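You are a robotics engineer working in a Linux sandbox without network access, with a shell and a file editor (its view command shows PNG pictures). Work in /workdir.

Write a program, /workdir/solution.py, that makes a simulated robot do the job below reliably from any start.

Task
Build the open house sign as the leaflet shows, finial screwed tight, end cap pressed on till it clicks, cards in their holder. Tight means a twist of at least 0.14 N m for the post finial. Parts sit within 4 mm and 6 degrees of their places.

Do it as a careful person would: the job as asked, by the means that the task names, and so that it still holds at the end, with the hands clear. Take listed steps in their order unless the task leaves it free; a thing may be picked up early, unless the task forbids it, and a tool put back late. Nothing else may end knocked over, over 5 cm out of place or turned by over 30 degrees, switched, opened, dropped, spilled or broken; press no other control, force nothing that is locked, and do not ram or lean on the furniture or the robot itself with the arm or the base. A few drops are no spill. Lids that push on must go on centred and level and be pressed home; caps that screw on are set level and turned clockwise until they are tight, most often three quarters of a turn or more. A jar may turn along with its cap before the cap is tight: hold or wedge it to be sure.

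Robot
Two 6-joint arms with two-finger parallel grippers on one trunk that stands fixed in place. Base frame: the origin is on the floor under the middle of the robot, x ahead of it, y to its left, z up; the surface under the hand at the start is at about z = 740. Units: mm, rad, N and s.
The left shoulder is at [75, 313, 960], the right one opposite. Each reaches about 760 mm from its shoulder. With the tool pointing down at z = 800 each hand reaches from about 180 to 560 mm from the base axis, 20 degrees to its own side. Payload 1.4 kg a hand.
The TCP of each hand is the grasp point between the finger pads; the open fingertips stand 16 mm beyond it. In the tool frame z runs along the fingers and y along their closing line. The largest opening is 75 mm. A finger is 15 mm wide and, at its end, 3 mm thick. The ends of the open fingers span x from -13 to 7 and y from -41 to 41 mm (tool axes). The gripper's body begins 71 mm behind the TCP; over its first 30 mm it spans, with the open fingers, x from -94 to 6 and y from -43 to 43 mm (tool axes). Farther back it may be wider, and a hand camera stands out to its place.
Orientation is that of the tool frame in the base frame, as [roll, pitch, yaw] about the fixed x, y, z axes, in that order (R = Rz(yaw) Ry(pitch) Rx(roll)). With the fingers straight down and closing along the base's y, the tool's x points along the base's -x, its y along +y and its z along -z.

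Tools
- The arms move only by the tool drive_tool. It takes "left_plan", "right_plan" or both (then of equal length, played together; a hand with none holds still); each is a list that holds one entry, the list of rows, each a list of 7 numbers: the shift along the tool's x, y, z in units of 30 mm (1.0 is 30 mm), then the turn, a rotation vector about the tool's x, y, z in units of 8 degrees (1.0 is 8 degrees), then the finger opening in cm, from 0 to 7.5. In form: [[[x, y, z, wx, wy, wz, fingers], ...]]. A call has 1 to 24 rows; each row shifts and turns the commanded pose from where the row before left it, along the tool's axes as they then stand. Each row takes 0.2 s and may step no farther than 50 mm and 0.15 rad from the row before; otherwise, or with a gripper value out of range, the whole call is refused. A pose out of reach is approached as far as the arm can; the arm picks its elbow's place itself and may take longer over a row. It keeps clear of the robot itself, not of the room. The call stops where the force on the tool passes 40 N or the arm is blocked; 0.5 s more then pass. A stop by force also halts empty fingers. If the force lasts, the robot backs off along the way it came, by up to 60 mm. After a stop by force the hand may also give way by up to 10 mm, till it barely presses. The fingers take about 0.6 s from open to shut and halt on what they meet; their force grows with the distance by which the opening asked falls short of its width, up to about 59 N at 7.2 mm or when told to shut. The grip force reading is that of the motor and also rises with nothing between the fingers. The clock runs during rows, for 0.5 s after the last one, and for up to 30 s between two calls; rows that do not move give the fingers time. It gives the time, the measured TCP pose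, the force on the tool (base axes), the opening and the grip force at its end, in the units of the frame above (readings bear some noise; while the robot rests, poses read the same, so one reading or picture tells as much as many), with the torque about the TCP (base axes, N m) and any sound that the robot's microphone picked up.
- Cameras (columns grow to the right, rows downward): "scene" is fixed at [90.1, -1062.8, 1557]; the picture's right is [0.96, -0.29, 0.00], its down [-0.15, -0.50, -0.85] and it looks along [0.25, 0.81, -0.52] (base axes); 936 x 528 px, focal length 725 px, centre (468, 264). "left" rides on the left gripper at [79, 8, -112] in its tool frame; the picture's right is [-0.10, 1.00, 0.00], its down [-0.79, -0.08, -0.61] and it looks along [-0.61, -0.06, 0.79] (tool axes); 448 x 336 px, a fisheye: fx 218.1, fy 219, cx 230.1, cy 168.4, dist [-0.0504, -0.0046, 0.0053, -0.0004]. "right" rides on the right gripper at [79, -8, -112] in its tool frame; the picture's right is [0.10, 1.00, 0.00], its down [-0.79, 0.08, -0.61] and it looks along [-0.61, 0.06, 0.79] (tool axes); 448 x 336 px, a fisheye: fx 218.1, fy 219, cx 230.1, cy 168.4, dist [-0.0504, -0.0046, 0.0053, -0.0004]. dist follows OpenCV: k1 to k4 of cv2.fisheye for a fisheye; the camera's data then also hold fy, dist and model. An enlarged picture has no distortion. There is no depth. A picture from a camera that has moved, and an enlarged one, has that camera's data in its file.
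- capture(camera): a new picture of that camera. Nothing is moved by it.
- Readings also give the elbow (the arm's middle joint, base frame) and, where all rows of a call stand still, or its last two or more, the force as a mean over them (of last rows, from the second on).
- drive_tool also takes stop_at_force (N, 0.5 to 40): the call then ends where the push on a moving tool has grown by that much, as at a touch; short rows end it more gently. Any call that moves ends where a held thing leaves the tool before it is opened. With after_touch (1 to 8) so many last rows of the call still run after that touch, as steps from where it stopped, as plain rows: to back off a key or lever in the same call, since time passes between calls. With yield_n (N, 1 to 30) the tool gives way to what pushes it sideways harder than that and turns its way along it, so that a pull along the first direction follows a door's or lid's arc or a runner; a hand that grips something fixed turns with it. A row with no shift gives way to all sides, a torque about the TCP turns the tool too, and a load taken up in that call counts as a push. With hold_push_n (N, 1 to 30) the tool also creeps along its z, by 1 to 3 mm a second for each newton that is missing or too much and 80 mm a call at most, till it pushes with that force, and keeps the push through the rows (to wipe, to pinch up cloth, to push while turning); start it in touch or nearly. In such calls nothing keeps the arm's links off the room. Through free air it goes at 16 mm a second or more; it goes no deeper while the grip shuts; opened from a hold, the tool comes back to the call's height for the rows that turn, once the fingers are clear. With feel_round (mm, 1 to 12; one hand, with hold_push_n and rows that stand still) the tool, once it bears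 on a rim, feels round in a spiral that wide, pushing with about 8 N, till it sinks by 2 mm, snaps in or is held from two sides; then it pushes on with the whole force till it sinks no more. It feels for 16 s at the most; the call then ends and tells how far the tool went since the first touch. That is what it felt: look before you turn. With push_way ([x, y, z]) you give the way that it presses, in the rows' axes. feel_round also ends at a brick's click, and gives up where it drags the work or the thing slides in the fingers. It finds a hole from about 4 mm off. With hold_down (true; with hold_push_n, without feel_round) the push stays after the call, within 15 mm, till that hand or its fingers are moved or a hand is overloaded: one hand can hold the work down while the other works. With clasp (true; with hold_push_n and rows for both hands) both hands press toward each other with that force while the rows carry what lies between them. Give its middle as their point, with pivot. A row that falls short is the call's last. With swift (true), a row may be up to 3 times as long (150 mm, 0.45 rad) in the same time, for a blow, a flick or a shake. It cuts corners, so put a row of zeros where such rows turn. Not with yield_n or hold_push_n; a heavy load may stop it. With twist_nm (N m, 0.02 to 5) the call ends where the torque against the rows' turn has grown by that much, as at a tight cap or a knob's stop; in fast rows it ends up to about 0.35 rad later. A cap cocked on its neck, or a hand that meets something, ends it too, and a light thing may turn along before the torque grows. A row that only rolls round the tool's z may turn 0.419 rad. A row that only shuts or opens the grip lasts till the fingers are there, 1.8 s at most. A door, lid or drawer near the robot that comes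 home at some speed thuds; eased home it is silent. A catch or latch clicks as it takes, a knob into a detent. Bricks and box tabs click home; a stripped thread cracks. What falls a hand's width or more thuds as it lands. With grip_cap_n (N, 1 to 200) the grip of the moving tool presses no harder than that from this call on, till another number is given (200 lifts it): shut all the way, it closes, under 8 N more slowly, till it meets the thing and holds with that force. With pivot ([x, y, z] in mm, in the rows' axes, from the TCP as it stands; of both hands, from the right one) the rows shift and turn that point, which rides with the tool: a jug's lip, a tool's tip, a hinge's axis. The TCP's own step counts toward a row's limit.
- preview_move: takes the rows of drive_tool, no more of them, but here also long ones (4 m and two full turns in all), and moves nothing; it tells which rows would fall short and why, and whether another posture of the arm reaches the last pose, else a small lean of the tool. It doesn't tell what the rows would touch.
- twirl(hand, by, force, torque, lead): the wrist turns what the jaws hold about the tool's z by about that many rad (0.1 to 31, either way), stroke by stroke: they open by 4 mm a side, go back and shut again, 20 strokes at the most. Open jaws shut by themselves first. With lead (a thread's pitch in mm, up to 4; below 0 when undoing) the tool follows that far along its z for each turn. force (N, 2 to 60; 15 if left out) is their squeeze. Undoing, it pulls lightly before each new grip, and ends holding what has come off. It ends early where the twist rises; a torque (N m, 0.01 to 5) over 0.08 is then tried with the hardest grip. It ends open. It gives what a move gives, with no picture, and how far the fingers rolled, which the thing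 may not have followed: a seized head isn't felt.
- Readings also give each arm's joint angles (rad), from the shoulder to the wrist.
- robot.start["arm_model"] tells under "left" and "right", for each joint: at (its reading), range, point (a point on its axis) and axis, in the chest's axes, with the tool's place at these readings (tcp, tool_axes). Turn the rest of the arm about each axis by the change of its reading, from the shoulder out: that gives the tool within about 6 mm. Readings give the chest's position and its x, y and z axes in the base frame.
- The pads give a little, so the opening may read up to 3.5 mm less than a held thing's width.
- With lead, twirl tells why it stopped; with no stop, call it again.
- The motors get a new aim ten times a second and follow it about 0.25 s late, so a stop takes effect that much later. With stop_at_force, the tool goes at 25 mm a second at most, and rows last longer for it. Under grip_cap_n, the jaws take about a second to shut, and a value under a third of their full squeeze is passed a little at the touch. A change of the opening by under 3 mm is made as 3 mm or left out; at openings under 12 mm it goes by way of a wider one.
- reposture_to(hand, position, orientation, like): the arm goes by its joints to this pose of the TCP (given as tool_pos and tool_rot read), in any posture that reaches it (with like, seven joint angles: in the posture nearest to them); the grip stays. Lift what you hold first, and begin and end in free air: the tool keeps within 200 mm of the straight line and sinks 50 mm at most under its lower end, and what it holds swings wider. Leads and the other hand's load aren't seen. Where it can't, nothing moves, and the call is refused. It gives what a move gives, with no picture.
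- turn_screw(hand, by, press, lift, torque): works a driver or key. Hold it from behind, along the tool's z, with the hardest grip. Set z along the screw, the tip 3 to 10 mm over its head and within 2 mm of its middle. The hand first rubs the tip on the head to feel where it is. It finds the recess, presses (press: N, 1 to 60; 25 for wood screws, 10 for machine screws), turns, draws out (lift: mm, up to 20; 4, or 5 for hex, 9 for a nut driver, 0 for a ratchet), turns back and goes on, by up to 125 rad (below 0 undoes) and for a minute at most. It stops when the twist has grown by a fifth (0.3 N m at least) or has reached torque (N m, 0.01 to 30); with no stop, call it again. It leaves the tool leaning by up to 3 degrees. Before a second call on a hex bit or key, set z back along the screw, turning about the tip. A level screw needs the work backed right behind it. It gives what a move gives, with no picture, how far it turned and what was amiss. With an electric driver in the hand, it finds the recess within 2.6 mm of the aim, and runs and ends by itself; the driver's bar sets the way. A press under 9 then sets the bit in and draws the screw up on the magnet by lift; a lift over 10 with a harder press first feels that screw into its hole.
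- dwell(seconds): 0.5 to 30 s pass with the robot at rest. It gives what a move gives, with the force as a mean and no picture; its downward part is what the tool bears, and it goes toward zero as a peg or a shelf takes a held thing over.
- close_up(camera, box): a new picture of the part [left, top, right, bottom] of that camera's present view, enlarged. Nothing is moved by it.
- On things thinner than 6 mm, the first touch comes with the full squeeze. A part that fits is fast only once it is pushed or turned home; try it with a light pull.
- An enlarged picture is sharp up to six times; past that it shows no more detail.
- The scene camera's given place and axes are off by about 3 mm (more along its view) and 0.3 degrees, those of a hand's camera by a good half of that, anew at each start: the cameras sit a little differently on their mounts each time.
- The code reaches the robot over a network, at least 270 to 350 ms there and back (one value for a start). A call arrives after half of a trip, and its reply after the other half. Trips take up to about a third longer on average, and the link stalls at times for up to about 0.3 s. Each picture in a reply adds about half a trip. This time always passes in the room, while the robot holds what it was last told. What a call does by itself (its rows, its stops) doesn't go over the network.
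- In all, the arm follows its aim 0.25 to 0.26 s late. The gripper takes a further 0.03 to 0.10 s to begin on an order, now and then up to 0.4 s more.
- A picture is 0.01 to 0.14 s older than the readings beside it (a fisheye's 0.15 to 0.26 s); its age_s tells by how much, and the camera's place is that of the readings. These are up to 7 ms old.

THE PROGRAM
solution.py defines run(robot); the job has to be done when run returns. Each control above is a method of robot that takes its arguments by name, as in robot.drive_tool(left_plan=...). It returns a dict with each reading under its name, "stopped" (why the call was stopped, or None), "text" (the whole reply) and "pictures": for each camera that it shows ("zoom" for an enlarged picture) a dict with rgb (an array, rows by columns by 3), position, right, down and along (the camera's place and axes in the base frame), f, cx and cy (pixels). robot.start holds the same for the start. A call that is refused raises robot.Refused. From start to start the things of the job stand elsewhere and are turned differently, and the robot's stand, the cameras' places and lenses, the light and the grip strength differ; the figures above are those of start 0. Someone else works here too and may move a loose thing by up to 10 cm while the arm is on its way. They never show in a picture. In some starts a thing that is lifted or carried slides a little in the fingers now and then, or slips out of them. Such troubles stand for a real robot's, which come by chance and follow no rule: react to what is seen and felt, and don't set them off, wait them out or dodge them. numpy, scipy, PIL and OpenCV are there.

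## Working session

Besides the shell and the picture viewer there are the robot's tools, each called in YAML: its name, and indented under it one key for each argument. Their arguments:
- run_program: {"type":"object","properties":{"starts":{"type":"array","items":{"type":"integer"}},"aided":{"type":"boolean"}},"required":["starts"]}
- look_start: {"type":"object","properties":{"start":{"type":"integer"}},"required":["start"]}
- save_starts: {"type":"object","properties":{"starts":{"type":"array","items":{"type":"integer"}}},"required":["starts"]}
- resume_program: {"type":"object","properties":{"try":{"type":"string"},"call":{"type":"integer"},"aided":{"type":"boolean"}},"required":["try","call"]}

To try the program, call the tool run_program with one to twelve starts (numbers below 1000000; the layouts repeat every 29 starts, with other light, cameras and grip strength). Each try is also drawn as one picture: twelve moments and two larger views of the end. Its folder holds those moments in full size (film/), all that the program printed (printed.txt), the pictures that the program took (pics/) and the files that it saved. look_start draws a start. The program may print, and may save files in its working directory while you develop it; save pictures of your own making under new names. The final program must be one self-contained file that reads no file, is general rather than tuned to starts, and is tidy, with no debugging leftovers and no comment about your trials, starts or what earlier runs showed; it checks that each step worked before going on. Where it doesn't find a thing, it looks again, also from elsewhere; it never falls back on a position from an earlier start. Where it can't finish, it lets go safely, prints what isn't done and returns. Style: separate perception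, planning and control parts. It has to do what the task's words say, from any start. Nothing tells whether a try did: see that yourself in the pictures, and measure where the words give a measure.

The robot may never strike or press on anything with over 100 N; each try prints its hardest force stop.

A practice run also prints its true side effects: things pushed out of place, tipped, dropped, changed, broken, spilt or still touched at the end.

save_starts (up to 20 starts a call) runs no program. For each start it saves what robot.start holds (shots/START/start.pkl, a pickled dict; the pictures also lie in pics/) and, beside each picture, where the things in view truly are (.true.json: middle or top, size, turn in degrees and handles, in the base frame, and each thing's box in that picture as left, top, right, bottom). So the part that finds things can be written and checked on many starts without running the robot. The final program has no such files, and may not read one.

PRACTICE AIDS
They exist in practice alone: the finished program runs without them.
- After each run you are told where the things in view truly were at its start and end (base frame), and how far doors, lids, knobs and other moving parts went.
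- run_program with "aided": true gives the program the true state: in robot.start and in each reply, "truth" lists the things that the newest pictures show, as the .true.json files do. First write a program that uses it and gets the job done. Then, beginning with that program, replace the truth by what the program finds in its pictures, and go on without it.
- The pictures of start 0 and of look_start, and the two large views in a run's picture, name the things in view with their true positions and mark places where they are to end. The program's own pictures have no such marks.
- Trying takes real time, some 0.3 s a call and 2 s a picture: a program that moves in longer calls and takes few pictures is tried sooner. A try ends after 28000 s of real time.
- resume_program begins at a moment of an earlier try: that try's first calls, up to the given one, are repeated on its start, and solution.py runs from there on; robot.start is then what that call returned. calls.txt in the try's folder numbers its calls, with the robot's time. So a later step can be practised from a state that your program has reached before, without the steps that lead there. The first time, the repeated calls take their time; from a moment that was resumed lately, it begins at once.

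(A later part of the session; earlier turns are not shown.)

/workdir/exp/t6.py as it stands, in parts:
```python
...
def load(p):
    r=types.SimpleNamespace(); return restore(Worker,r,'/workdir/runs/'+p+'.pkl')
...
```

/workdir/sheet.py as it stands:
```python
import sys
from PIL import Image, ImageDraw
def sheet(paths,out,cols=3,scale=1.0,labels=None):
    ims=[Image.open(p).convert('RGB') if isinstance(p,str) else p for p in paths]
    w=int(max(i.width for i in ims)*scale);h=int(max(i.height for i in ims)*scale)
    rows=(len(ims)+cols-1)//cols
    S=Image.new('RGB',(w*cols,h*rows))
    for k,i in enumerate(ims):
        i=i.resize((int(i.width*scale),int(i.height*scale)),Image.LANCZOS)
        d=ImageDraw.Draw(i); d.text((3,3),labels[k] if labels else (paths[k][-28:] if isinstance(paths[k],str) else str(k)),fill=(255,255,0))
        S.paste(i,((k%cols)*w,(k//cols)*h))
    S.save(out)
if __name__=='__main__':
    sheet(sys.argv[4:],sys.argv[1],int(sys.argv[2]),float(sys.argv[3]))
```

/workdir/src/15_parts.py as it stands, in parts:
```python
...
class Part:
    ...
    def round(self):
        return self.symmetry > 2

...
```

```bash
cd /workdir && cat src/55_grasp.py dev.py exp/r1.py go.sh tr.sh fs.sh
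```

```text
# ======================================================================================
# Planning: grasps, and the way of a part from where it lies to its seat
# ======================================================================================

APPROACH = 40.0   # the hand comes up to a grasp, and leaves it, along its fingers from this far
LIFT = 25.0       # a part is lifted off, and set down from, this high
STANDOFF = 15.0   # a part is lined up this far before its first touch
OPEN_TO_TAKE, OPEN_TO_LEAVE = 14.0, 9.0


@dataclass
class Grasps:
    """Tool poses in a part's frame, each with the part's width between the fingers and a cost."""

    tools: np.ndarray
    widths: np.ndarray
    costs: np.ndarray

    def __getitem__(self, which):
        which = np.atleast_1d(which)
        return Grasps(self.tools[which], self.widths[which], self.costs[which])

    def __len__(self):
        return len(self.tools)

    def repeated(self, turns):
        return Grasps((turns[:, None] @ self.tools).reshape(-1, 4, 4), np.tile(self.widths, len(turns)),
                      np.tile(self.costs, len(turns)))

    def choice(self, more_costs, count):
        """Indices of up to so many cheap and unlike grasps."""
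        costs, chosen = self.costs + more_costs, []
        while len(chosen) < count and np.isfinite(costs).any():
            chosen.append(costs.argmin())
            unlike = (self.tools - self.tools[chosen[-1]]) / (0.4, 0.4, 0.4, 25)
            costs = costs + 2 * np.exp(-(unlike ** 2).sum((1, 2)))
            costs[chosen[-1]] = np.inf
        return np.array(chosen, int)


@dataclass
class Move:
    """What is to be done next with a part: 'take', 'place', 'hand over' or 'set down'."""

    kind: str
    cost: float
    part: np.ndarray = None  # the part's pose
    side: str = None         # the hand that takes it
    grasp: Grasps = None
    gap: float = None


@functools.cache
def grasps_of(name):
    part, rows = PARTS[name], []
    space = Space([(part.shape, pose())])
    for middle, line, width, cost in part.pinches:
        across = np.cross(line, Y if line[0] else X)
        for side, depth in itertools.product((1, -1), (0, 5, 9)):
            along = rot(np.arange(0, 360, 10)[:, None] * DEG * line) @ across
            axes = np.stack(np.broadcast_arrays(np.cross(side * line, along), side * line, along), -1)
            tools = pose(middle - depth * along, axes)
            rows += [(tool, width, cost + (depth / 8) ** 2)
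                     for tool in tools[space.of_hand(tools, width + OPEN_TO_TAKE) > 0]]
    return Grasps(*map(np.array, zip(*rows)))


def reach_cost(room):
    return np.where(room > 0, 6 * np.exp(-np.abs(room) / 0.1), np.inf)


def sweep_costs(arm, space, widths, stations, slack=0.0):
    """The costs of passing stations, each (array of tool poses, opening beyond the width); inf if barred."""
    shape = stations[0][0].shape[:-2]
    widths = np.broadcast_to(widths, shape).ravel()
    alive, room, clear, last = np.arange(len(widths)), np.inf, AMPLE, None
    for tools, extra in stations:
        tools = tools.reshape(-1, 4, 4)[alive]
        q, room_here = arm.solve(tools)
        room = np.minimum(room, room_here) * (1 if last is None else np.abs(q - last).max(1) < 1.2)
        clear = np.where(room > 0, clear, -1.0)
        for width in np.unique(widths[alive]):
            which = (clear > 0) & (widths[alive] == width)
            clear[which] = np.minimum(clear[which], space.of_hand(tools[which], min(width + extra, WIDEST)) + slack)
        clear[clear > 0] = np.minimum(clear[clear > 0], space.of_limbs(arm.frames(q[clear > 0])) + slack)
        alive, room, last, clear = (values[clear > 0] for values in (alive, room, q, clear))
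    costs = np.full(len(widths), np.inf)
    costs[alive] = reach_cost(room) + 4 * np.exp(-clear / 2)
    return costs.reshape(shape)


def strain_costs(arm, tools, way):
    """Grows with the levers at which a push along a way acts on the soft wrist joints."""
    frames = arm.frames(arm.solve(tools)[0])
    levers = [dot(np.cross((tools - frames[j])[..., :3, 3], way), frames[j][..., :3, arm.AXES[j]]) for j in (3, 4, 5)]
    return norm(np.stack(levers, -1)) / 20


def plan_brace(side, arm, poses, point, way):
    """The grasp of the post that best takes up a push."""
    grasps = grasps_of("post")
    tools = poses["post"] @ grasps.tools
    stations = [(tools @ pose(-step * Z), OPEN_TO_TAKE) for step in (0, APPROACH / 2, APPROACH)]
    costs = sweep_costs(arm, Space(surroundings(poses, "post")), grasps.widths, stations)
    costs += strain_costs(arm, tools, way) + norm(np.cross(tools[:, :3, 3] - point, way)) / 12
    k = costs.argmin()
    return Move("take", costs[k], poses["post"], side, grasps[k], grasps.widths[k] + OPEN_TO_TAKE)


def plan_stroke(name, arms, poses):
    """The grasp from which a hand can turn an upright round part farthest clockwise, and that angle."""
    grasps, step, best = grasps_of(name), 10 * DEG, (Move("take", np.inf), 0.0)
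    grasps = grasps[grasps.costs < 1.5]
    parts = poses[name] @ pose(axes=axis_turns(2, -step * np.arange(36)))
    tools = parts[:, None] @ grasps.tools
    for side, arm in arms.items():
        stations = [(tools @ pose(-back * Z), OPEN_TO_TAKE) for back in (0, APPROACH)]
        costs, q = sweep_costs(arm, Space(surroundings(poses, name)), grasps.widths, stations), arm.solve(tools)[0]
        costs[np.abs(q - np.roll(q, 1, 0)).max(-1) > 0.4] = np.inf
        for count in range(1, 16):
            costs = np.maximum(costs, np.roll(costs, -1, 0))
            total = costs + 2 * grasps.costs + 40 / count
            at, k = np.unravel_index(total.argmin(), total.shape)
            if total[at, k] < best[0].cost:
                best = Move("take", total[at, k], parts[at], side, grasps[k], grasps.widths[k] + OPEN_TO_TAKE), count * step
    return best


class Routes:
    """The ways by which the hands can bring one part to its seat, among things at given poses."""

    CHANGE_COST = 6.0
    TRIED = 40

    def __init__(self, name, arms, poses):
        self.name, self.part, self.arms, self.poses = name, PARTS[name], arms, poses
        self.space = Space(surroundings(poses, name))
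        self.onward = functools.cache(self.onward)
        self.depots = functools.cache(self.depots)

    def taking(self, side, grasps, parts, slack=0.0):
        """The costs (poses by grasps) of taking the part from, or setting it down at, given poses."""
        tools = parts[..., None, :, :] @ grasps.tools
        stations = [(tools, OPEN_TO_TAKE), (tools @ pose(-APPROACH * Z), OPEN_TO_TAKE), (shifted(tools, LIFT * Z), 0)]
        return sweep_costs(self.arms[side], self.space, grasps.widths, stations, slack)

    def takes(self, side, skewed):
        """For each grasp, the best move that takes the part from where it is.

        In a skewed grasp the fingers come a little askew, and the part turns into line as they shut.
        """
        grasps, at = grasps_of(self.name), self.poses[self.name]
        middle = apply(at, self.part.shape.middle)
        outward = np.cross(unit((middle - self.arms[side].origin) * (1, 1, 0)), Z)
        in_rack = apply(at, self.part.shape.vertices)[:, 2].min() > TABLE_TOP + 2.5
        skews = [(0, 0)]
        if skewed and (in_rack or self.part.round):
            skews += [(0, 4)] if in_rack else [(0, 8), (0, 16)]
        elif skewed:
            skews = itertools.product((0, -15, 15, -30, 30, -42, 42), (0, 8))
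        moves = [Move("take", np.inf)] * len(grasps)
        for yaw, lean in skews:
            parts = turned(turned(at, yaw * DEG * Z, middle), lean * DEG * outward, middle) @ self.part.turns
            tools = parts[:, None] @ grasps.tools
            tools[..., :3, 3] = ((at @ self.part.turns)[:, None] @ grasps.tools)[..., :3, 3]
            extra = OPEN_TO_TAKE + abs(yaw) + lean
            stations = [(tools, extra), (tools @ pose(-APPROACH * Z), extra), (shifted(tools, LIFT * Z), extra)]
            space = Space(surroundings(self.poses)) if yaw else self.space
            costs = sweep_costs(self.arms[side], space, grasps.widths, stations) + abs(yaw) / 6 + lean / 3
            for k, turn in enumerate(costs.argmin(0)):
                if costs[turn, k] < moves[k].cost:
                    moves[k] = Move("take", costs[turn, k], tools[turn, k] @ inv(grasps.tools[k]), side, grasps[k],
                                    min(grasps.widths[k] + extra, WIDEST))
        return moves

    def places(self, side, grasps, slack=0.0):
        host = self.poses[self.part.host]
        back = -host[:3, :3] @ self.part.way
        seats = host @ self.part.seat @ self.part.turns
        tools = shifted(seats, self.part.spare * back)[:, None] @ grasps.tools
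        way_in = np.linspace(self.part.travel + STANDOFF - self.part.spare, 0, 2 + int(self.part.travel / 40))
        stations = [(shifted(tools, step * back), 0) for step in way_in]
        stations += [(tools @ pose(-step * Z), OPEN_TO_LEAVE) for step in (0, APPROACH / 3, APPROACH)]
        costs = sweep_costs(self.arms[side], self.space, grasps.widths, stations, slack)
        if self.name == "cap":
            costs += strain_costs(self.arms[side], tools, back)
        return [Move("place", costs[turn, k], seats[turn]) for k, turn in enumerate(costs.argmin(0))]

    def hand_overs(self, side, grasps, changes):
        other = OTHER[side]
        takers = self.onward(other, changes)
        takers = takers[takers.choice(0, self.TRIED)]
        random = np.random.default_rng(0)
        parts = pose(random.uniform((330, -90, 900), (440, 90, 1080), (900, 3)),
                     Rotation.random(900, random).as_matrix()) @ pose(-self.part.shape.middle)
        parts = parts[self.space.clearance(parts, part_skin(self.name)) >= AMPLE]

        def meeting_costs(hand, held):
            tools = parts[:, None] @ held.tools
            stations = [(tools @ pose(-step * Z), 2 * OPEN_TO_TAKE) for step in (0, APPROACH)]
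            return sweep_costs(self.arms[hand], self.space, held.widths, stations, -15)

        giving, taking, moves = meeting_costs(side, grasps), meeting_costs(other, takers) + takers.costs, []
        for k, tool in enumerate(grasps.tools):
            giver = Space(hand_bodies(tool, grasps.widths[k]) + hand_bodies(tool, grasps.widths[k] + OPEN_TO_TAKE)[:2])
            clear = np.full(len(takers), AMPLE)
            for width, extra in itertools.product(np.unique(takers.widths), (0, OPEN_TO_TAKE)):
                which = takers.widths == width
                clear[which] = np.minimum(clear[which], giver.of_hand(takers.tools[which], min(width + extra, WIDEST)))
            costs = giving[:, k, None] + taking + np.where(clear > 2, 6 * np.exp(-np.abs(clear) / 5), np.inf)
            moves.append(self.first_free_meeting(side, grasps[k], takers, parts, costs))
        return moves

    def first_free_meeting(self, side, grasp, takers, parts, costs):
        """The cheapest of the meetings (poses by takers) at which the two arms keep clear of each other."""
        giver, taker = self.arms[side], self.arms[OTHER[side]]
        for at, k in zip(*np.unravel_index(np.argsort(costs, axis=None)[:6], costs.shape)):
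            if np.isfinite(costs[at, k]):
                bodies = giver.bodies(giver.solve(parts[at] @ grasp.tools[0])[0], grasp.widths[0])
                q = taker.solve(parts[at] @ takers.tools[k:k + 1])[0]
                if min(Space(bodies).of_limbs(taker.frames(q))[0],
                       Space(bodies[:len(LIMBS)]).of_arm(taker, q, WIDEST)[0]) > 10:
                    return Move("hand over", costs[at, k] + self.CHANGE_COST, parts[at], OTHER[side], takers[k],
                                min(takers.widths[k] + OPEN_TO_TAKE, WIDEST))
        return Move("hand over", np.inf)

    def depots(self, changes):
        """Free poses on the table, each with the cost of getting the part from there to its seat."""
        nearest = max(260, self.poses["base"][0, 3] - 190)
        spots = np.array([(x, y, 0) for x in np.arange(nearest, nearest + 200, 25) for y in range(-300, 301, 25)])
        neighbours, found = Space(surroundings(self.poses, self.name)[1:]), []
        for rest, risk in zip(self.part.rests, self.part.steady):
            lying = resting(self.name, rest)
            parts = pose(spots[:, None], rot(np.arange(0, 360, 20)[:, None] * DEG * Z)) @ lying
            clear = neighbours.clearance(parts.reshape(-1, 4, 4), part_skin(self.name), 20.0).reshape(parts.shape[:2])
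            merit, chosen = np.median(clear, 1) - 0.06 * norm(spots - (340, 0, 0)), []
            for _ in range(6):
                chosen.append(merit.argmax())
                merit[norm(spots - spots[chosen[-1]]) < 70] = -np.inf
            parts, clear = parts[chosen][clear[chosen] > 0], clear[chosen][clear[chosen] > 0]
            costs = np.full(len(parts), np.inf)
            for side in SIDES:
                takers = self.onward(side, changes).repeated(self.part.turns[:1 if rest[2, 2] > 0.99 else None])
                takers = takers[Space([TABLE]).of_hand(lying @ takers.tools, 40) > 0.5]
                takers = takers[takers.choice(0, self.TRIED)]
                costs = np.minimum(costs, (self.taking(side, takers, parts) + takers.costs).min(1, initial=np.inf))
            found.append((parts, costs + risk + 2 - 2 * clear / AMPLE))
        parts, costs = map(np.concatenate, zip(*found))
        return parts[np.isfinite(costs)], costs[np.isfinite(costs)]

    def set_downs(self, side, grasps, changes, slack=0.0, later=None):
        """Moves to a depot, from which these routes (or later ones) lead on."""
        parts, onward = (later or self).depots(changes)
        if not len(parts):
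            return [Move("set down", np.inf)] * len(grasps)
        costs = self.taking(side, grasps, parts, slack) + onward[:, None] + self.CHANGE_COST
        return [Move("set down", costs[at, k], parts[at]) for k, at in enumerate(costs.argmin(0))]

    def from_hand(self, side, grasps, changes, slack=0.0):
        """For each grasp, the best next move, with at most so many changes of grasp to come."""
        options = [self.places(side, grasps, slack)]
        if changes and len(grasps) and not self.part.round:
            options.append(self.hand_overs(side, grasps, changes - 1))
        if changes and len(grasps) and self.part.steady:
            options.append(self.set_downs(side, grasps, changes - 1, slack))
        return [cheapest(moves) for moves in zip(*options)]

    def onward(self, side, changes):
        """The grasps from which a hand gets the part to its seat, with their whole costs."""
        grasps = grasps_of(self.name)
        if changes:
            grasps = grasps[grasps.choice(0, 2 * self.TRIED)]
        costs = grasps.costs + [move.cost for move in self.from_hand(side, grasps, changes)]
        return Grasps(grasps.tools, grasps.widths, costs)[np.isfinite(costs)]

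    def best_take(self, sequel, skewed, count=None):
        """The best move that takes the part up; sequel gives the moves that would follow grasps."""
        grasps, moves = grasps_of(self.name), [Move("take", np.inf)]
        for side in SIDES:
            takes = self.takes(side, skewed)
            costs = np.array([move.cost for move in takes])
            chosen = grasps.choice(costs, count) if count else np.flatnonzero(np.isfinite(costs))
            if len(chosen):
                moves += [replace(takes[k], cost=costs[k] + grasps.costs[k] + then.cost)
                          for k, then in zip(chosen, sequel(side, grasps[chosen]))]
        return cheapest(moves)

    def first_move(self):
        best = Move("take", np.inf)
        for changes, skewed, enough in ((0, False, 7), (0, True, 10), (1, False, 15), (1, True, 22), (2, True, 0)):
            take = self.best_take(functools.partial(self.from_hand, changes=changes), skewed, changes and self.TRIED)
            best = cheapest([best, take])
            if best.cost < enough:
                break
        return best

    def next_move(self, side, grasp):
        for changes in range(3):
            move = self.from_hand(side, grasp, changes, slack=2.0)[0]
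            if move.cost < 8 + 14 * changes:
                break
        return move


def cheapest(moves):
    return min(moves, key=lambda move: move.cost)


# ---- development only
import pickle, time, os, traceback
np.set_printoptions(precision=2, suppress=True, linewidth=200)
DEV = dict(log=None, n=0, calls=0, pics=0, t0=time.time(), truth={}, robot=None)
def trace(*a):
    if DEV['log'] is None: DEV['log'] = open('trace.txt', 'w')
    print('%d %.0fs' % (DEV['calls'], time.time() - DEV['t0']), *[round(float(x), 2) if isinstance(x, (float, np.floating)) else x for x in a], file=DEV['log'], flush=True)
def overlay(belief, view, names):
    im = np.ascontiguousarray(view.picture.rgb.astype('u1')); poses = belief.poses()
    for n in names:
        p = Probes(view.picture, PARTS[n].shape, belief.relative(n, view.camera)[0], view.things(belief, poses, n), spread(0, 0), 260)
        if p.count:
            for u, v in zip(p.pixels, Match([p], [np.eye(6)]).pull(np.zeros(p.count))[0]):
                cv2.circle(im, tuple(int(x) for x in u * 16), 10, (0, 255, 0) if v > .35 else (255, 0, 255), -1, cv2.LINE_AA, 4)
    if im.shape[1] > 448: im = cv2.resize(im[:, 204:732], (448, 448), interpolation=cv2.INTER_AREA)
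    return np.pad(im, ((0, 448 - len(im)), (0, 0), (0, 0)))
def trace_fit(belief, s, views, names):
    if not views or DEV.get('quiet'): return
    DEV['n'] += 1; n = names[0]; c = views[0].camera; m = PARTS[n].shape.middle
    a, b = belief.relative(n, c)[0], s.belief.relative(n, c)[0]
    trace('fit#%d' % DEV['n'], n + '+' * (len(names) - 1), 'exp %d found %.2f moved %.1fmm %.1fdeg' % (s.expected, s.found, norm(apply(a, m) - apply(b, m)), norm(difference(a, b)[3:]) / DEG))
    if n != 'base' or s.found < .45 or DEV.get('all'):
        show = set(names) | {k for k in s.belief.poses() if k == 'base' or s.belief.parent[k] in PARTS}
        cv2.imwrite('f%03d.jpg' % DEV['n'], np.hstack([overlay(s.belief, v, show) for v in views])[..., ::-1])
def checkpoint(w, tag):
    keep = {k: v for k, v in vars(w).items() if k not in ('belief', 'eyes', 'hands')}
    b = dict(vars(w.belief)); b['arms'] = {s: a.flaws for s, a in b['arms'].items()}
    pickle.dump((keep, b, w.eyes.tones, {k: getattr(w.hands, k) for k in ('aim', 'opening', 'droop')}, {**DEV['start']}), open('cp_%d.pkl' % DEV['calls'], 'wb'))
    trace('checkpoint', tag)
def restore(cls, robot, path):
    keep, b, tones, h, start = pickle.load(open(path, 'rb')); robot.start = DEV['start'] = start
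    w = cls(robot); vars(w).update(keep); w.eyes.tones = tones; vars(w.hands).update(h)
    for s, f in b.pop('arms').items(): w.belief.arms[s].flaws = f
    vars(w.belief).update(b); DEV['calls'] = int(path.split('_')[-1][:-4]); return w
NAMES = {'sign base': 'base', 'sign parts rack': 'rack', 'sign post': 'post', 'sign arm': 'arm', 'brass locking peg': 'peg', 'hanging sign panel': 'panel', 'rider strip': 'rider', 'card holder': 'holder', 'sales card pack': 'cards', 'arm end cap': 'cap', 'post finial': 'finial', 'sign leaflet': 'leaflet'}
def true_pose(t):
    n = NAMES[t['name']]; T = pose(np.r_[t['centre'][:2], 0], rot(Z * t['yaw'] * DEG)) @ resting(n, PARTS[n].rests[0])
    if n in ('panel', 'rider'): T[2, 3] = t['foot_top_z'][0]
    return T
class Spy:
    def __init__(s, robot): s.r = robot; s.start = DEV['start'] = robot.start; s.Refused = robot.Refused; s.note(robot.start)
    def note(s, r):
        for t in r.get('truth', []):
            if t['name'] in NAMES: DEV['truth'][NAMES[t['name']]] = t
    def __getattr__(s, name):
        def f(**k):
            try: r = getattr(s.r, name)(**k)
            except s.Refused as e: trace('REFUSED', name, e); raise
            DEV['calls'] += 1; s.note(r); DEV['calls'] < 22 and DEV.setdefault('rec', []).append((name, k, r))
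            if 'chest axes' in r['text']:
                extra = r['text'].split('chest axes')[-1].split('\n')[1:]
                if extra: trace('TEXT', name, ' | '.join(extra)[:330])
            return r
        return f
def begin(robot):
    w=Worker(Spy(robot)); B=w.belief
    for h in SIDES: w.hands.renew_aim(h)
    def upd(views):
        for n,t in DEV['truth'].items():
            if n not in B.local: T=true_pose(t); B.put(n,T,on_table(T,2,2,{'base':.02,'panel':2,'rider':2,'finial':2}.get(n,.2)))
        w.check_sign(views)
        for n in B.poses():
            if n!='base': w.eyes.follow(views,[n],[spread(0,0)])
    DEV['quiet']=True
    upd([w.eyes.overview('scene')])
    for h in SIDES: w.park(h)
    for h in SIDES:
        for q in LOOKOUTS[h]: w.travel(h,q); upd([w.eyes.overview(h)])
        w.park(h)
    for h in SIDES: trace(h,B.arms[h].flaws/np.r_[[DEG]*6,1,1,1,[DEG]*7])
    pickle.dump((robot.start,DEV['rec'],DEV['truth']),open('survey.pkl','wb'))
    DEV['quiet']=False; checkpoint(w,'surveyed')
    return w
def layout(robot):
    import json,glob
    for k in range(29):
        for f in glob.glob(f'/workdir/shots/{k}/pics/*scene.true.json'):
            d=json.load(open(f)); d=d if isinstance(d,list) else d['things']
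            if sum(t['centre']==u['centre'] for t in d for u in robot.start['truth'] if t['name']==u['name'] and t['name'] in NAMES)>5: return k
def run(robot):
    k=layout(robot); todo=TODO
    for t in ' '.join(TODO).split('/'):
        if ':' in t and str(k) in t.split(':')[0].split(): todo=t.split(':')[1].split()
    w=restore(Worker,Spy(robot),CP) if CP else begin(robot)
    try:
        for name in todo:
            while name not in w.built: w.advance(name)
    except (Trouble,SystemExit) as e: trace('END',repr(e)); print(repr(e))
#!/bin/bash
# go.sh [checkpoint] [todo...]
cd /workdir; cp=${1:-}; shift
{ [ -n "$cp" ] && [ "$cp" != - ] && echo "CP='/workdir/runs/$cp.pkl'" || echo "CP=None"; [ -n "$1" ] && echo "TODO='$*'.split()" || echo "TODO=STEPS"; } > exp/cfg.py
./mk.sh exp/cfg.py exp/r1.py
#!/bin/bash
# tr.sh run [pattern]
for d in $(ls -d /workdir/runs/$1*); do [ $(ls -d /workdir/runs/$1*|wc -l) -gt 1 ] && echo "== ${d##*/}"
grep -E "${2:-.}" $d/trace.txt | cut -d' ' -f${F:-3}- | sed -E 's/([0-9]\.[0-9])[0-9]/\1/g; s/ +/ /g; s/\[ /[/g; s/ \]/]/g; s/-?\b0\.0?([] ])/0\1/g' | cut -c1-${W:-150} | tail -${T:-1000}; done
#!/bin/bash
# fs.sh run cols scale n...
r=$(ls -d /workdir/runs/$1*|head -1); c=$2; s=$3; shift 3
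python3 /workdir/sheet.py /workdir/v/a.png $c $s $(for n in "$@"; do printf "$r/f%03d.jpg " $n; done)
```

```bash
cd /workdir && F=1 T=28 ./tr.sh 032_start10; F=1 T=14 ./tr.sh 032_start11; F=1 T=36 ./tr.sh 032_start12; F=1 T=6 ./tr.sh 032_start29
```

```text
58 93s fit#13 base exp 196 found 0.7 moved 1.8mm 0.2deg
58 93s fit#14 post exp 190 found 0.4 moved 0.6mm 0.2deg
58 93s seen 44.3 [-0.4 0 0] [0.1 0.3 0]
59 96s released at [-1.2 0.3 0.1 0 0.3 -0.1]
66 103s fit#15 base exp 277 found 0.7 moved 2.3mm 0.2deg
66 103s fit#16 post exp 489 found 0.6 moved 0.1mm 0.2deg
66 103s PLACED post True [0.2 0 0 0 -0.1 -0.2]
66 103s checkpoint post place
66 104s MOVE arm take right 2.2
70 110s fit#17 base+ exp 100 found 0.6 moved 2.5mm 0.3deg
70 110s fit#18 arm exp 173 found 0.3 moved 18.7mm 1.2deg
71 111s steer -30.0 [-1.2 1.3 0.5] [0.2 0.4 0.4]
72 112s steer -16 [-0.6 0.2 0.4] [0.1 0.2 0.3]
73 113s steer -6 [-0.9 -0.1 -0.1] [0 0.2 0.3]
75 115s fit#19 base+ exp 89 found 0.5 moved 1.0mm 0.1deg
75 115s fit#20 arm exp 208 found 0.4 moved 2.3mm 0.6deg
76 116s steer 0 [0.9 0 0.6] [-0.2 -0.2 0.3]
77 118s gap 15.5 16
82 125s fit#21 base+ exp 244 found 0.6 moved 1.1mm 0.2deg
82 125s fit#22 arm exp 313 found 0.4 moved 1.0mm 0.9deg
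82 125s held [0.3 0.6 -0.1 -0.3 -1.0 0.1]
82 125s checkpoint arm take
82 125s MOVE arm place right 0.2
85 146s checkpoint arm lined up
89 153s fit#23 base+ exp 442 found 0.6 moved 3.1mm 0.5deg
89 153s fit#24 arm exp 355 found 0.3 moved 0.6mm 1.4deg
89 153s seen -19.1 [-21.6 0 -9.3] [-1.4 2.3 2.3]
92 166s END Trouble('the right hand met something')
194 336s released at [-0.5 1.1 9.8 -0.4 0.3 0.6]
200 342s fit#57 base++ exp 846 found 0.6 moved 2.1mm 0.1deg
200 342s fit#58 peg exp 238 found 0.4 moved 3.1mm 1.1deg
200 342s PLACED peg True [3.3 -0.5 -0.2 -0.8 -0.6 0]
200 342s checkpoint peg place
200 343s MOVE panel take left 7.6
203 349s fit#59 base+++ exp 97 found 0.7 moved 3.6mm 0.3deg
203 349s fit#60 panel exp 147 found 0.4 moved 2.2mm 0.3deg
204 350s steer -30.0 [0.9 1.2 1.1] [0.4 -0.1 -0.1]
205 352s steer -16 [-0.8 0.3 0.7] [0 0 -0.1]
206 353s steer -6 [-0.2 4.3 6.5] [-0.1 0.1 0.4]
208 355s fit#61 base+++ exp 98 found 0.6 moved 2.1mm 0.1deg
208 355s fit#62 panel exp 92 found 0.3 moved 1.4mm 0.4deg
208 355s END Trouble("the panel isn't where it was")
166 295s steer -30.0 [0.2 1.0 1.9] [0.4 -0.8 0.1]
167 296s steer -16 [-0.8 -0.4 0] [0.2 -0.2 -0.4]
168 297s steer -6 [0 0.4 0.3] [0.1 -0.2 -0.3]
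170 298s fit#51 base+++ exp 8 found 0.6 moved 1.4mm 0.1deg
170 298s fit#52 panel exp 107 found 0.6 moved 0.8mm 0.3deg
171 299s steer 0 [-1.0 -0.5 -1.3] [0.1 -0.2 -0.3]
172 300s steer 0 [0.4 -0.4 0.9] [0 -0.4 -0.2]
173 302s gap 36.3 37.0
177 307s fit#53 base+++ exp 186 found 0.7 moved 0.5mm 0.0deg
177 307s fit#54 panel exp 145 found 0.6 moved 0.4mm 1.4deg
177 307s held [-0.9 0 0.6 -1.2 -0.4 -0.6]
177 307s checkpoint panel take
177 307s MOVE panel place left 1.3
181 325s checkpoint panel lined up
185 329s fit#55 base+++ exp 344 found 0.8 moved 2.5mm 0.2deg
185 330s fit#56 panel exp 124 found 0.5 moved 6.7mm 8.4deg
185 330s seen -12.9 [-13.8 0.2 -3.9] [0.4 -1.1 7.5]
187 334s steer -11.0 [0 -0.3 -5.4] [0.7 0.6 0]
188 335s steer -8.0 [0.5 -0.6 -1.5] [0.1 0.2 0]
192 339s fit#57 base+++ exp 232 found 0.8 moved 2.1mm 0.1deg
192 339s fit#58 panel exp 75 found 0.5 moved 0.3mm 0.4deg
192 339s seen -9.7 [-2.4 0 -1.2] [-0.1 -0.3 -0.4]
193 341s steer -5.0 [0 0.4 -0.5] [0.1 -0.1 0]
194 342s steer -2.5 [-0.6 0 -1.4] [0.3 0 -0.1]
195 343s steer -2.5 [-0.4 -0.2 -0.2] [0.2 0 -0.1]
196 345s press 3.0 1 0 -> 2.9 [0.3 0 -0.1] [0.2 0 -0.2] [3.9, -6.7, -4.4]
197 351s press 6.9 2.5 1.5 -> 6.8 [0 0 1.8] [0 -0.1 -0.3] [0.1, -3.1, -1.4]
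201 355s fit#59 base+++ exp 189 found 0.8 moved 2.2mm 0.3deg
201 355s fit#60 panel exp 80 found 0.6 moved 0.2mm 0.5deg
201 355s seen 4.8 [-1.1 0 1.2] [0.1 -0.8 -1.0]
201 355s ENTERED panel 0
202 361s press 31.9 0 0 -> 15.0 [-19.3 0 1.3] [0.2 -0.3 -5.8] [1.8, -13.9, -3.0]
203 369s press 56.9 0 0 -> 40.1 [-19.5 0 0.6] [0.5 -0.2 -6.1] [-0.5, -11.2, -2.7]
204 377s press 81.9 0 0 -> 67.7 [-15.1 0.1 -3.2] [0.9 0.1 -5.2] [0.8, -7.7, -4.5]
205 381s press 89.0 0 0 -> 76.1 [-14.0 0.1 -3.7] [0.9 0.1 -4.9] [0.7, -9.2, -4.4]
207 386s END Trouble('the left hand met something')
152 275s released at [-0.4 0.3 7.2 0.7 -0.4 0.2]
158 282s fit#39 base+ exp 389 found 0.7 moved 1.3mm 0.2deg
158 282s fit#40 finial exp 291 found 0.5 moved 6.0mm 0.6deg
158 282s PLACED finial True [0.1 -0.1 6. 0.1 -0.7 0]
158 282s stroke left 3.9 120.0 [-0.8 0 -0.5 9.]
161 289s END Trouble('the right hand met something')
```

```bash
cd /workdir && ls runs/032_start10 | head -50 | tr '\n' ' '; sed -n '80,95p' runs/032_start10/calls.txt | cut -c1-260; ./fs.sh 032_start10 1 0.8 18 24
```

```text
calls.txt cp_19.pkl cp_32.pkl cp_35.pkl cp_66.pkl cp_82.pkl cp_85.pkl f002.jpg f003.jpg f004.jpg f006.jpg f008.jpg f010.jpg f012.jpg f014.jpg f016.jpg f018.jpg f020.jpg f022.jpg f024.jpg film film.png pics printed.txt solution.py survey.pkl trace.txt 80 131.2 s close_up
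81 131.8 s close_up
82 132.3 s close_up
83 136.6 s drive_tool
84 142.6 s drive_tool
85 143.8 s drive_tool
86 144.2 s capture
87 144.8 s close_up
88 145.3 s capture
89 145.8 s close_up
90 148.6 s drive_tool
91 150.0 s drive_tool
92 151.4 s drive_tool
```

View /workdir/v/a.png

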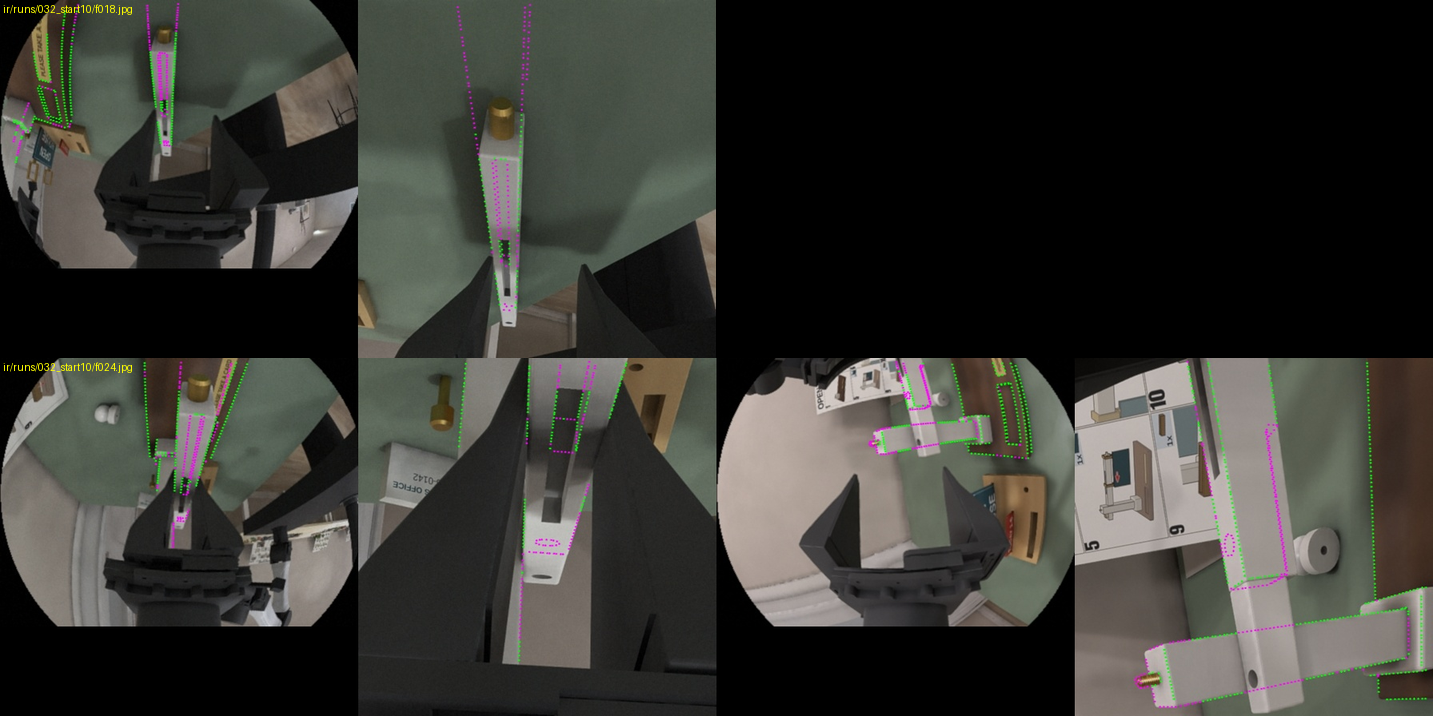

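```bash
cd /workdir && python3 sheet.py v/a.png 1 0.75 runs/032_start11/f060.jpg runs/032_start11/f062.jpg runs/032_start12/f056.jpg runs/032_start12/f060.jpg; tail -5 runs/032_start29/calls.txt; cat runs/032_start10/printed.txt | tail -5
```

```text
157 242.2 s capture
158 242.8 s close_up
159 248.0 s drive_tool
160 252.9 s drive_tool
161 254.6 s drive_tool
Trouble('the right hand met something')
```

View /workdir/v/a.png

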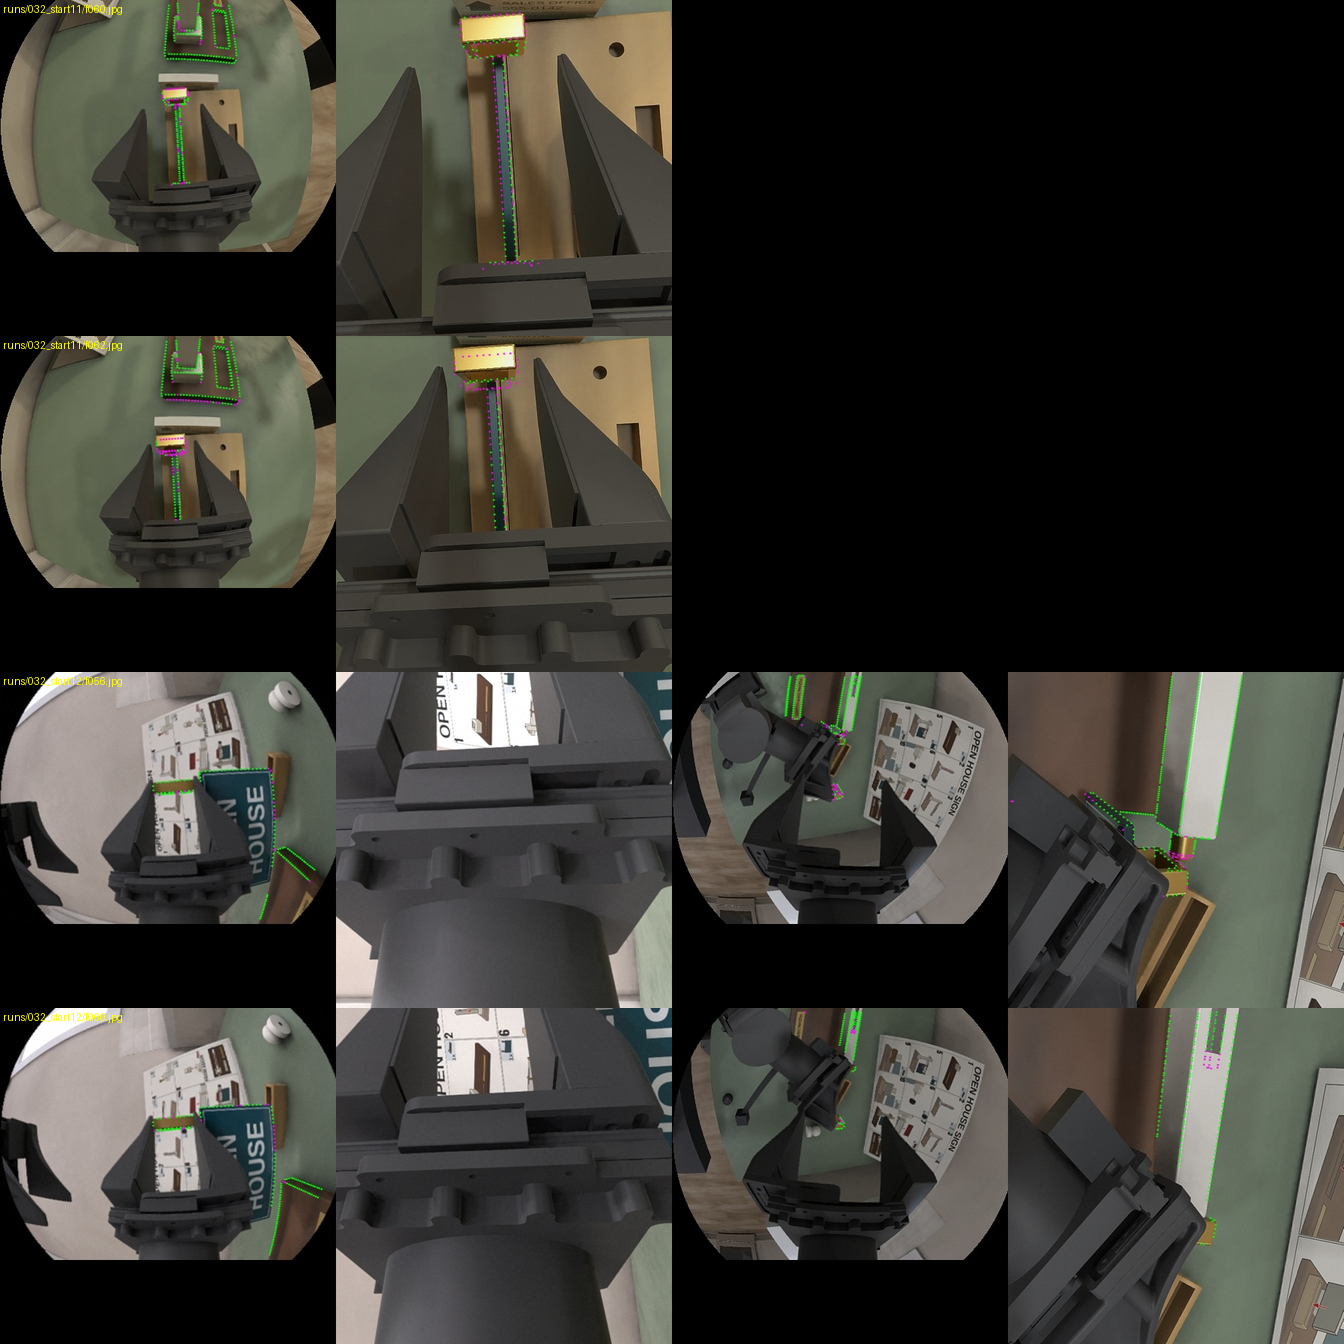

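```bash
cd /workdir && cat exp/t6.py | head -20; cat exp/t2.py | head -40; python3 - <<'E'
import json,glob,numpy as np
for k in range(15):
    d={}
    for f in glob.glob(f'shots/{k}/pics/*.true.json'):
        j=json.load(open(f)); j=j if isinstance(j,list) else j['things']
        for t in j: d[t['name']]=t
    if k==0: print([(n,t.get('centre'),t.get('size')) for n,t in d.items() if 'sign' not in n][:14])
    r=d['sign parts rack']; a=np.radians(r['yaw']); R=np.array([[np.cos(a),np.sin(a)],[-np.sin(a),np.cos(a)]])
    print(k,r['yaw'],[(d[n]['yaw'],(R@(np.array(d[n]['centre'][:2])-r['centre'][:2])).round().tolist(),d[n]['foot_top_z'][0]) for n in('hanging sign panel','rider strip') if n in d])
E
```

```text
import sys,pickle,types; sys.path.insert(0,'/workdir')
from solution import *
def load(p):
    r=types.SimpleNamespace(); return restore(Worker,r,'/workdir/runs/'+p+'.pkl')
if __name__=='__main__':
    w=load(sys.argv[1]); B=w.belief; side=B.parent['post']; print(side,B.q[side]); print(B[side]); p=B['post'][:3,3]; print(p)
    J=B.arms[side].jacobian(B.q[side],p)[:3]; print(J); C=J/Hands.STIFFNESS@J.T/1000*1.3; print(C,np.linalg.eigh(C))
exec(open('/workdir/exp/lay.py').read()); load(globals(),'0','1','2','30','50','55')
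ORDER=['post','arm','peg','panel','cap','rider','finial','holder','cards']
for s in map(int,sys.argv[1:]):
    st,W=layout(s); A={h:Kinematics(h,st) for h in SIDES}; out=[]; t0=time.time(); W0=dict(W)
    for n in ORDER:
        P=PARTS[n]; R=Routes(n,A,W); m=R.first_move()
        if np.isfinite(m.cost):
            m2=R.next_move(m.side,m.grasp); sk=min(norm(difference(m.part,W[n]@u)[3:]) for u in P.turns)/DEG
            out.append(f"{n[:3]}:{m.side[0].upper()}{m.cost:.0f}"+(f"~{sk:.0f}" if sk>1 else '')+{'place':'','hand over':'H','set down':'S'}[m2.kind])
        if m.cost>14:
            R0=Routes(n,A,W0); m=R0.best_take(lambda h,g:R0.set_downs(h,g,0,later=R),True,40) if P.steady else Move('',np.inf)
            out.append(f"[{n[:3]} early {m.cost:.0f} pl{min(R.onward(h,0).costs.min(initial=99) for h in SIDES):.0f}]")
        W[n]=W[P.host]@P.seat
    print(s,W['base'][:2,3],' '.join(out),'%.0fs'%(time.time()-t0),flush=True)
[('brass locking peg', [603.0, -143.0, 760.0], [16.0, 16.0, 40.0]), ('rider strip', [466.0, 288.0, 764.0], [84.0, 5.0, 32.0]), ('card holder', [449.0, -250.0, 754.0], [98.0, 26.0, 28.0]), ('sales card pack', [659.0, 284.0, 765.0], [89.0, 13.0, 51.0]), ('arm end cap', [270.0, -227.0, 749.0], [30.0, 30.0, 19.0]), ('post finial', [242.0, -68.0, 755.0], [32.0, 32.0, 42.0])]
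0 -104.0 [(-104.0, [0.0, 41.0], 744.0), (-104.0, [-26.0, -0.0], 748.0)]
1 -83.0 [(-83.0, [0.0, 42.0], 744.0), (-83.0, [-26.0, 0.0], 748.0)]
2 -58.0 [(-58.0, [0.0, 42.0], 744.0), (-58.0, [-26.0, -0.0], 748.0)]
3 -78.0 [(-78.0, [-0.0, 42.0], 744.0), (-78.0, [-26.0, 1.0], 748.0)]
4 -82.0 [(-82.0, [-0.0, 41.0], 744.0), (-82.0, [-25.0, -0.0], 748.0)]
5 -87.0 [(-87.0, [-1.0, 42.0], 744.0), (-87.0, [-26.0, -1.0], 748.0)]
6 -75.0 [(-75.0, [-0.0, 41.0], 744.0), (-75.0, [-26.0, -0.0], 748.0)]
7 -97.0 [(-97.0, [-0.0, 42.0], 744.0), (-97.0, [-26.0, -0.0], 748.0)]
8 -119.0 [(-119.0, [0.0, 41.0], 744.0), (-119.0, [-26.0, -1.0], 748.0)]
9 -89.0 [(-89.0, [-0.0, 42.0], 744.0), (-89.0, [-26.0, -1.0], 748.0)]
10 -83.0 [(-83.0, [0.0, 41.0], 744.0), (-83.0, [-26.0, -1.0], 748.0)]
11 -83.0 [(-83.0, [1.0, 41.0], 744.0), (-83.0, [-25.0, 0.0], 748.0)]
12 -103.0 [(-103.0, [-0.0, 42.0], 744.0), (-103.0, [-27.0, -0.0], 748.0)]
13 -73.0 [(-73.0, [-1.0, 42.0], 744.0), (-73.0, [-26.0, -0.0], 748.0)]
14 -90.0 [(-90.0, [0.0, 42.0], 744.0), (-90.0, [-26.0, 0.0], 748.0)]
```

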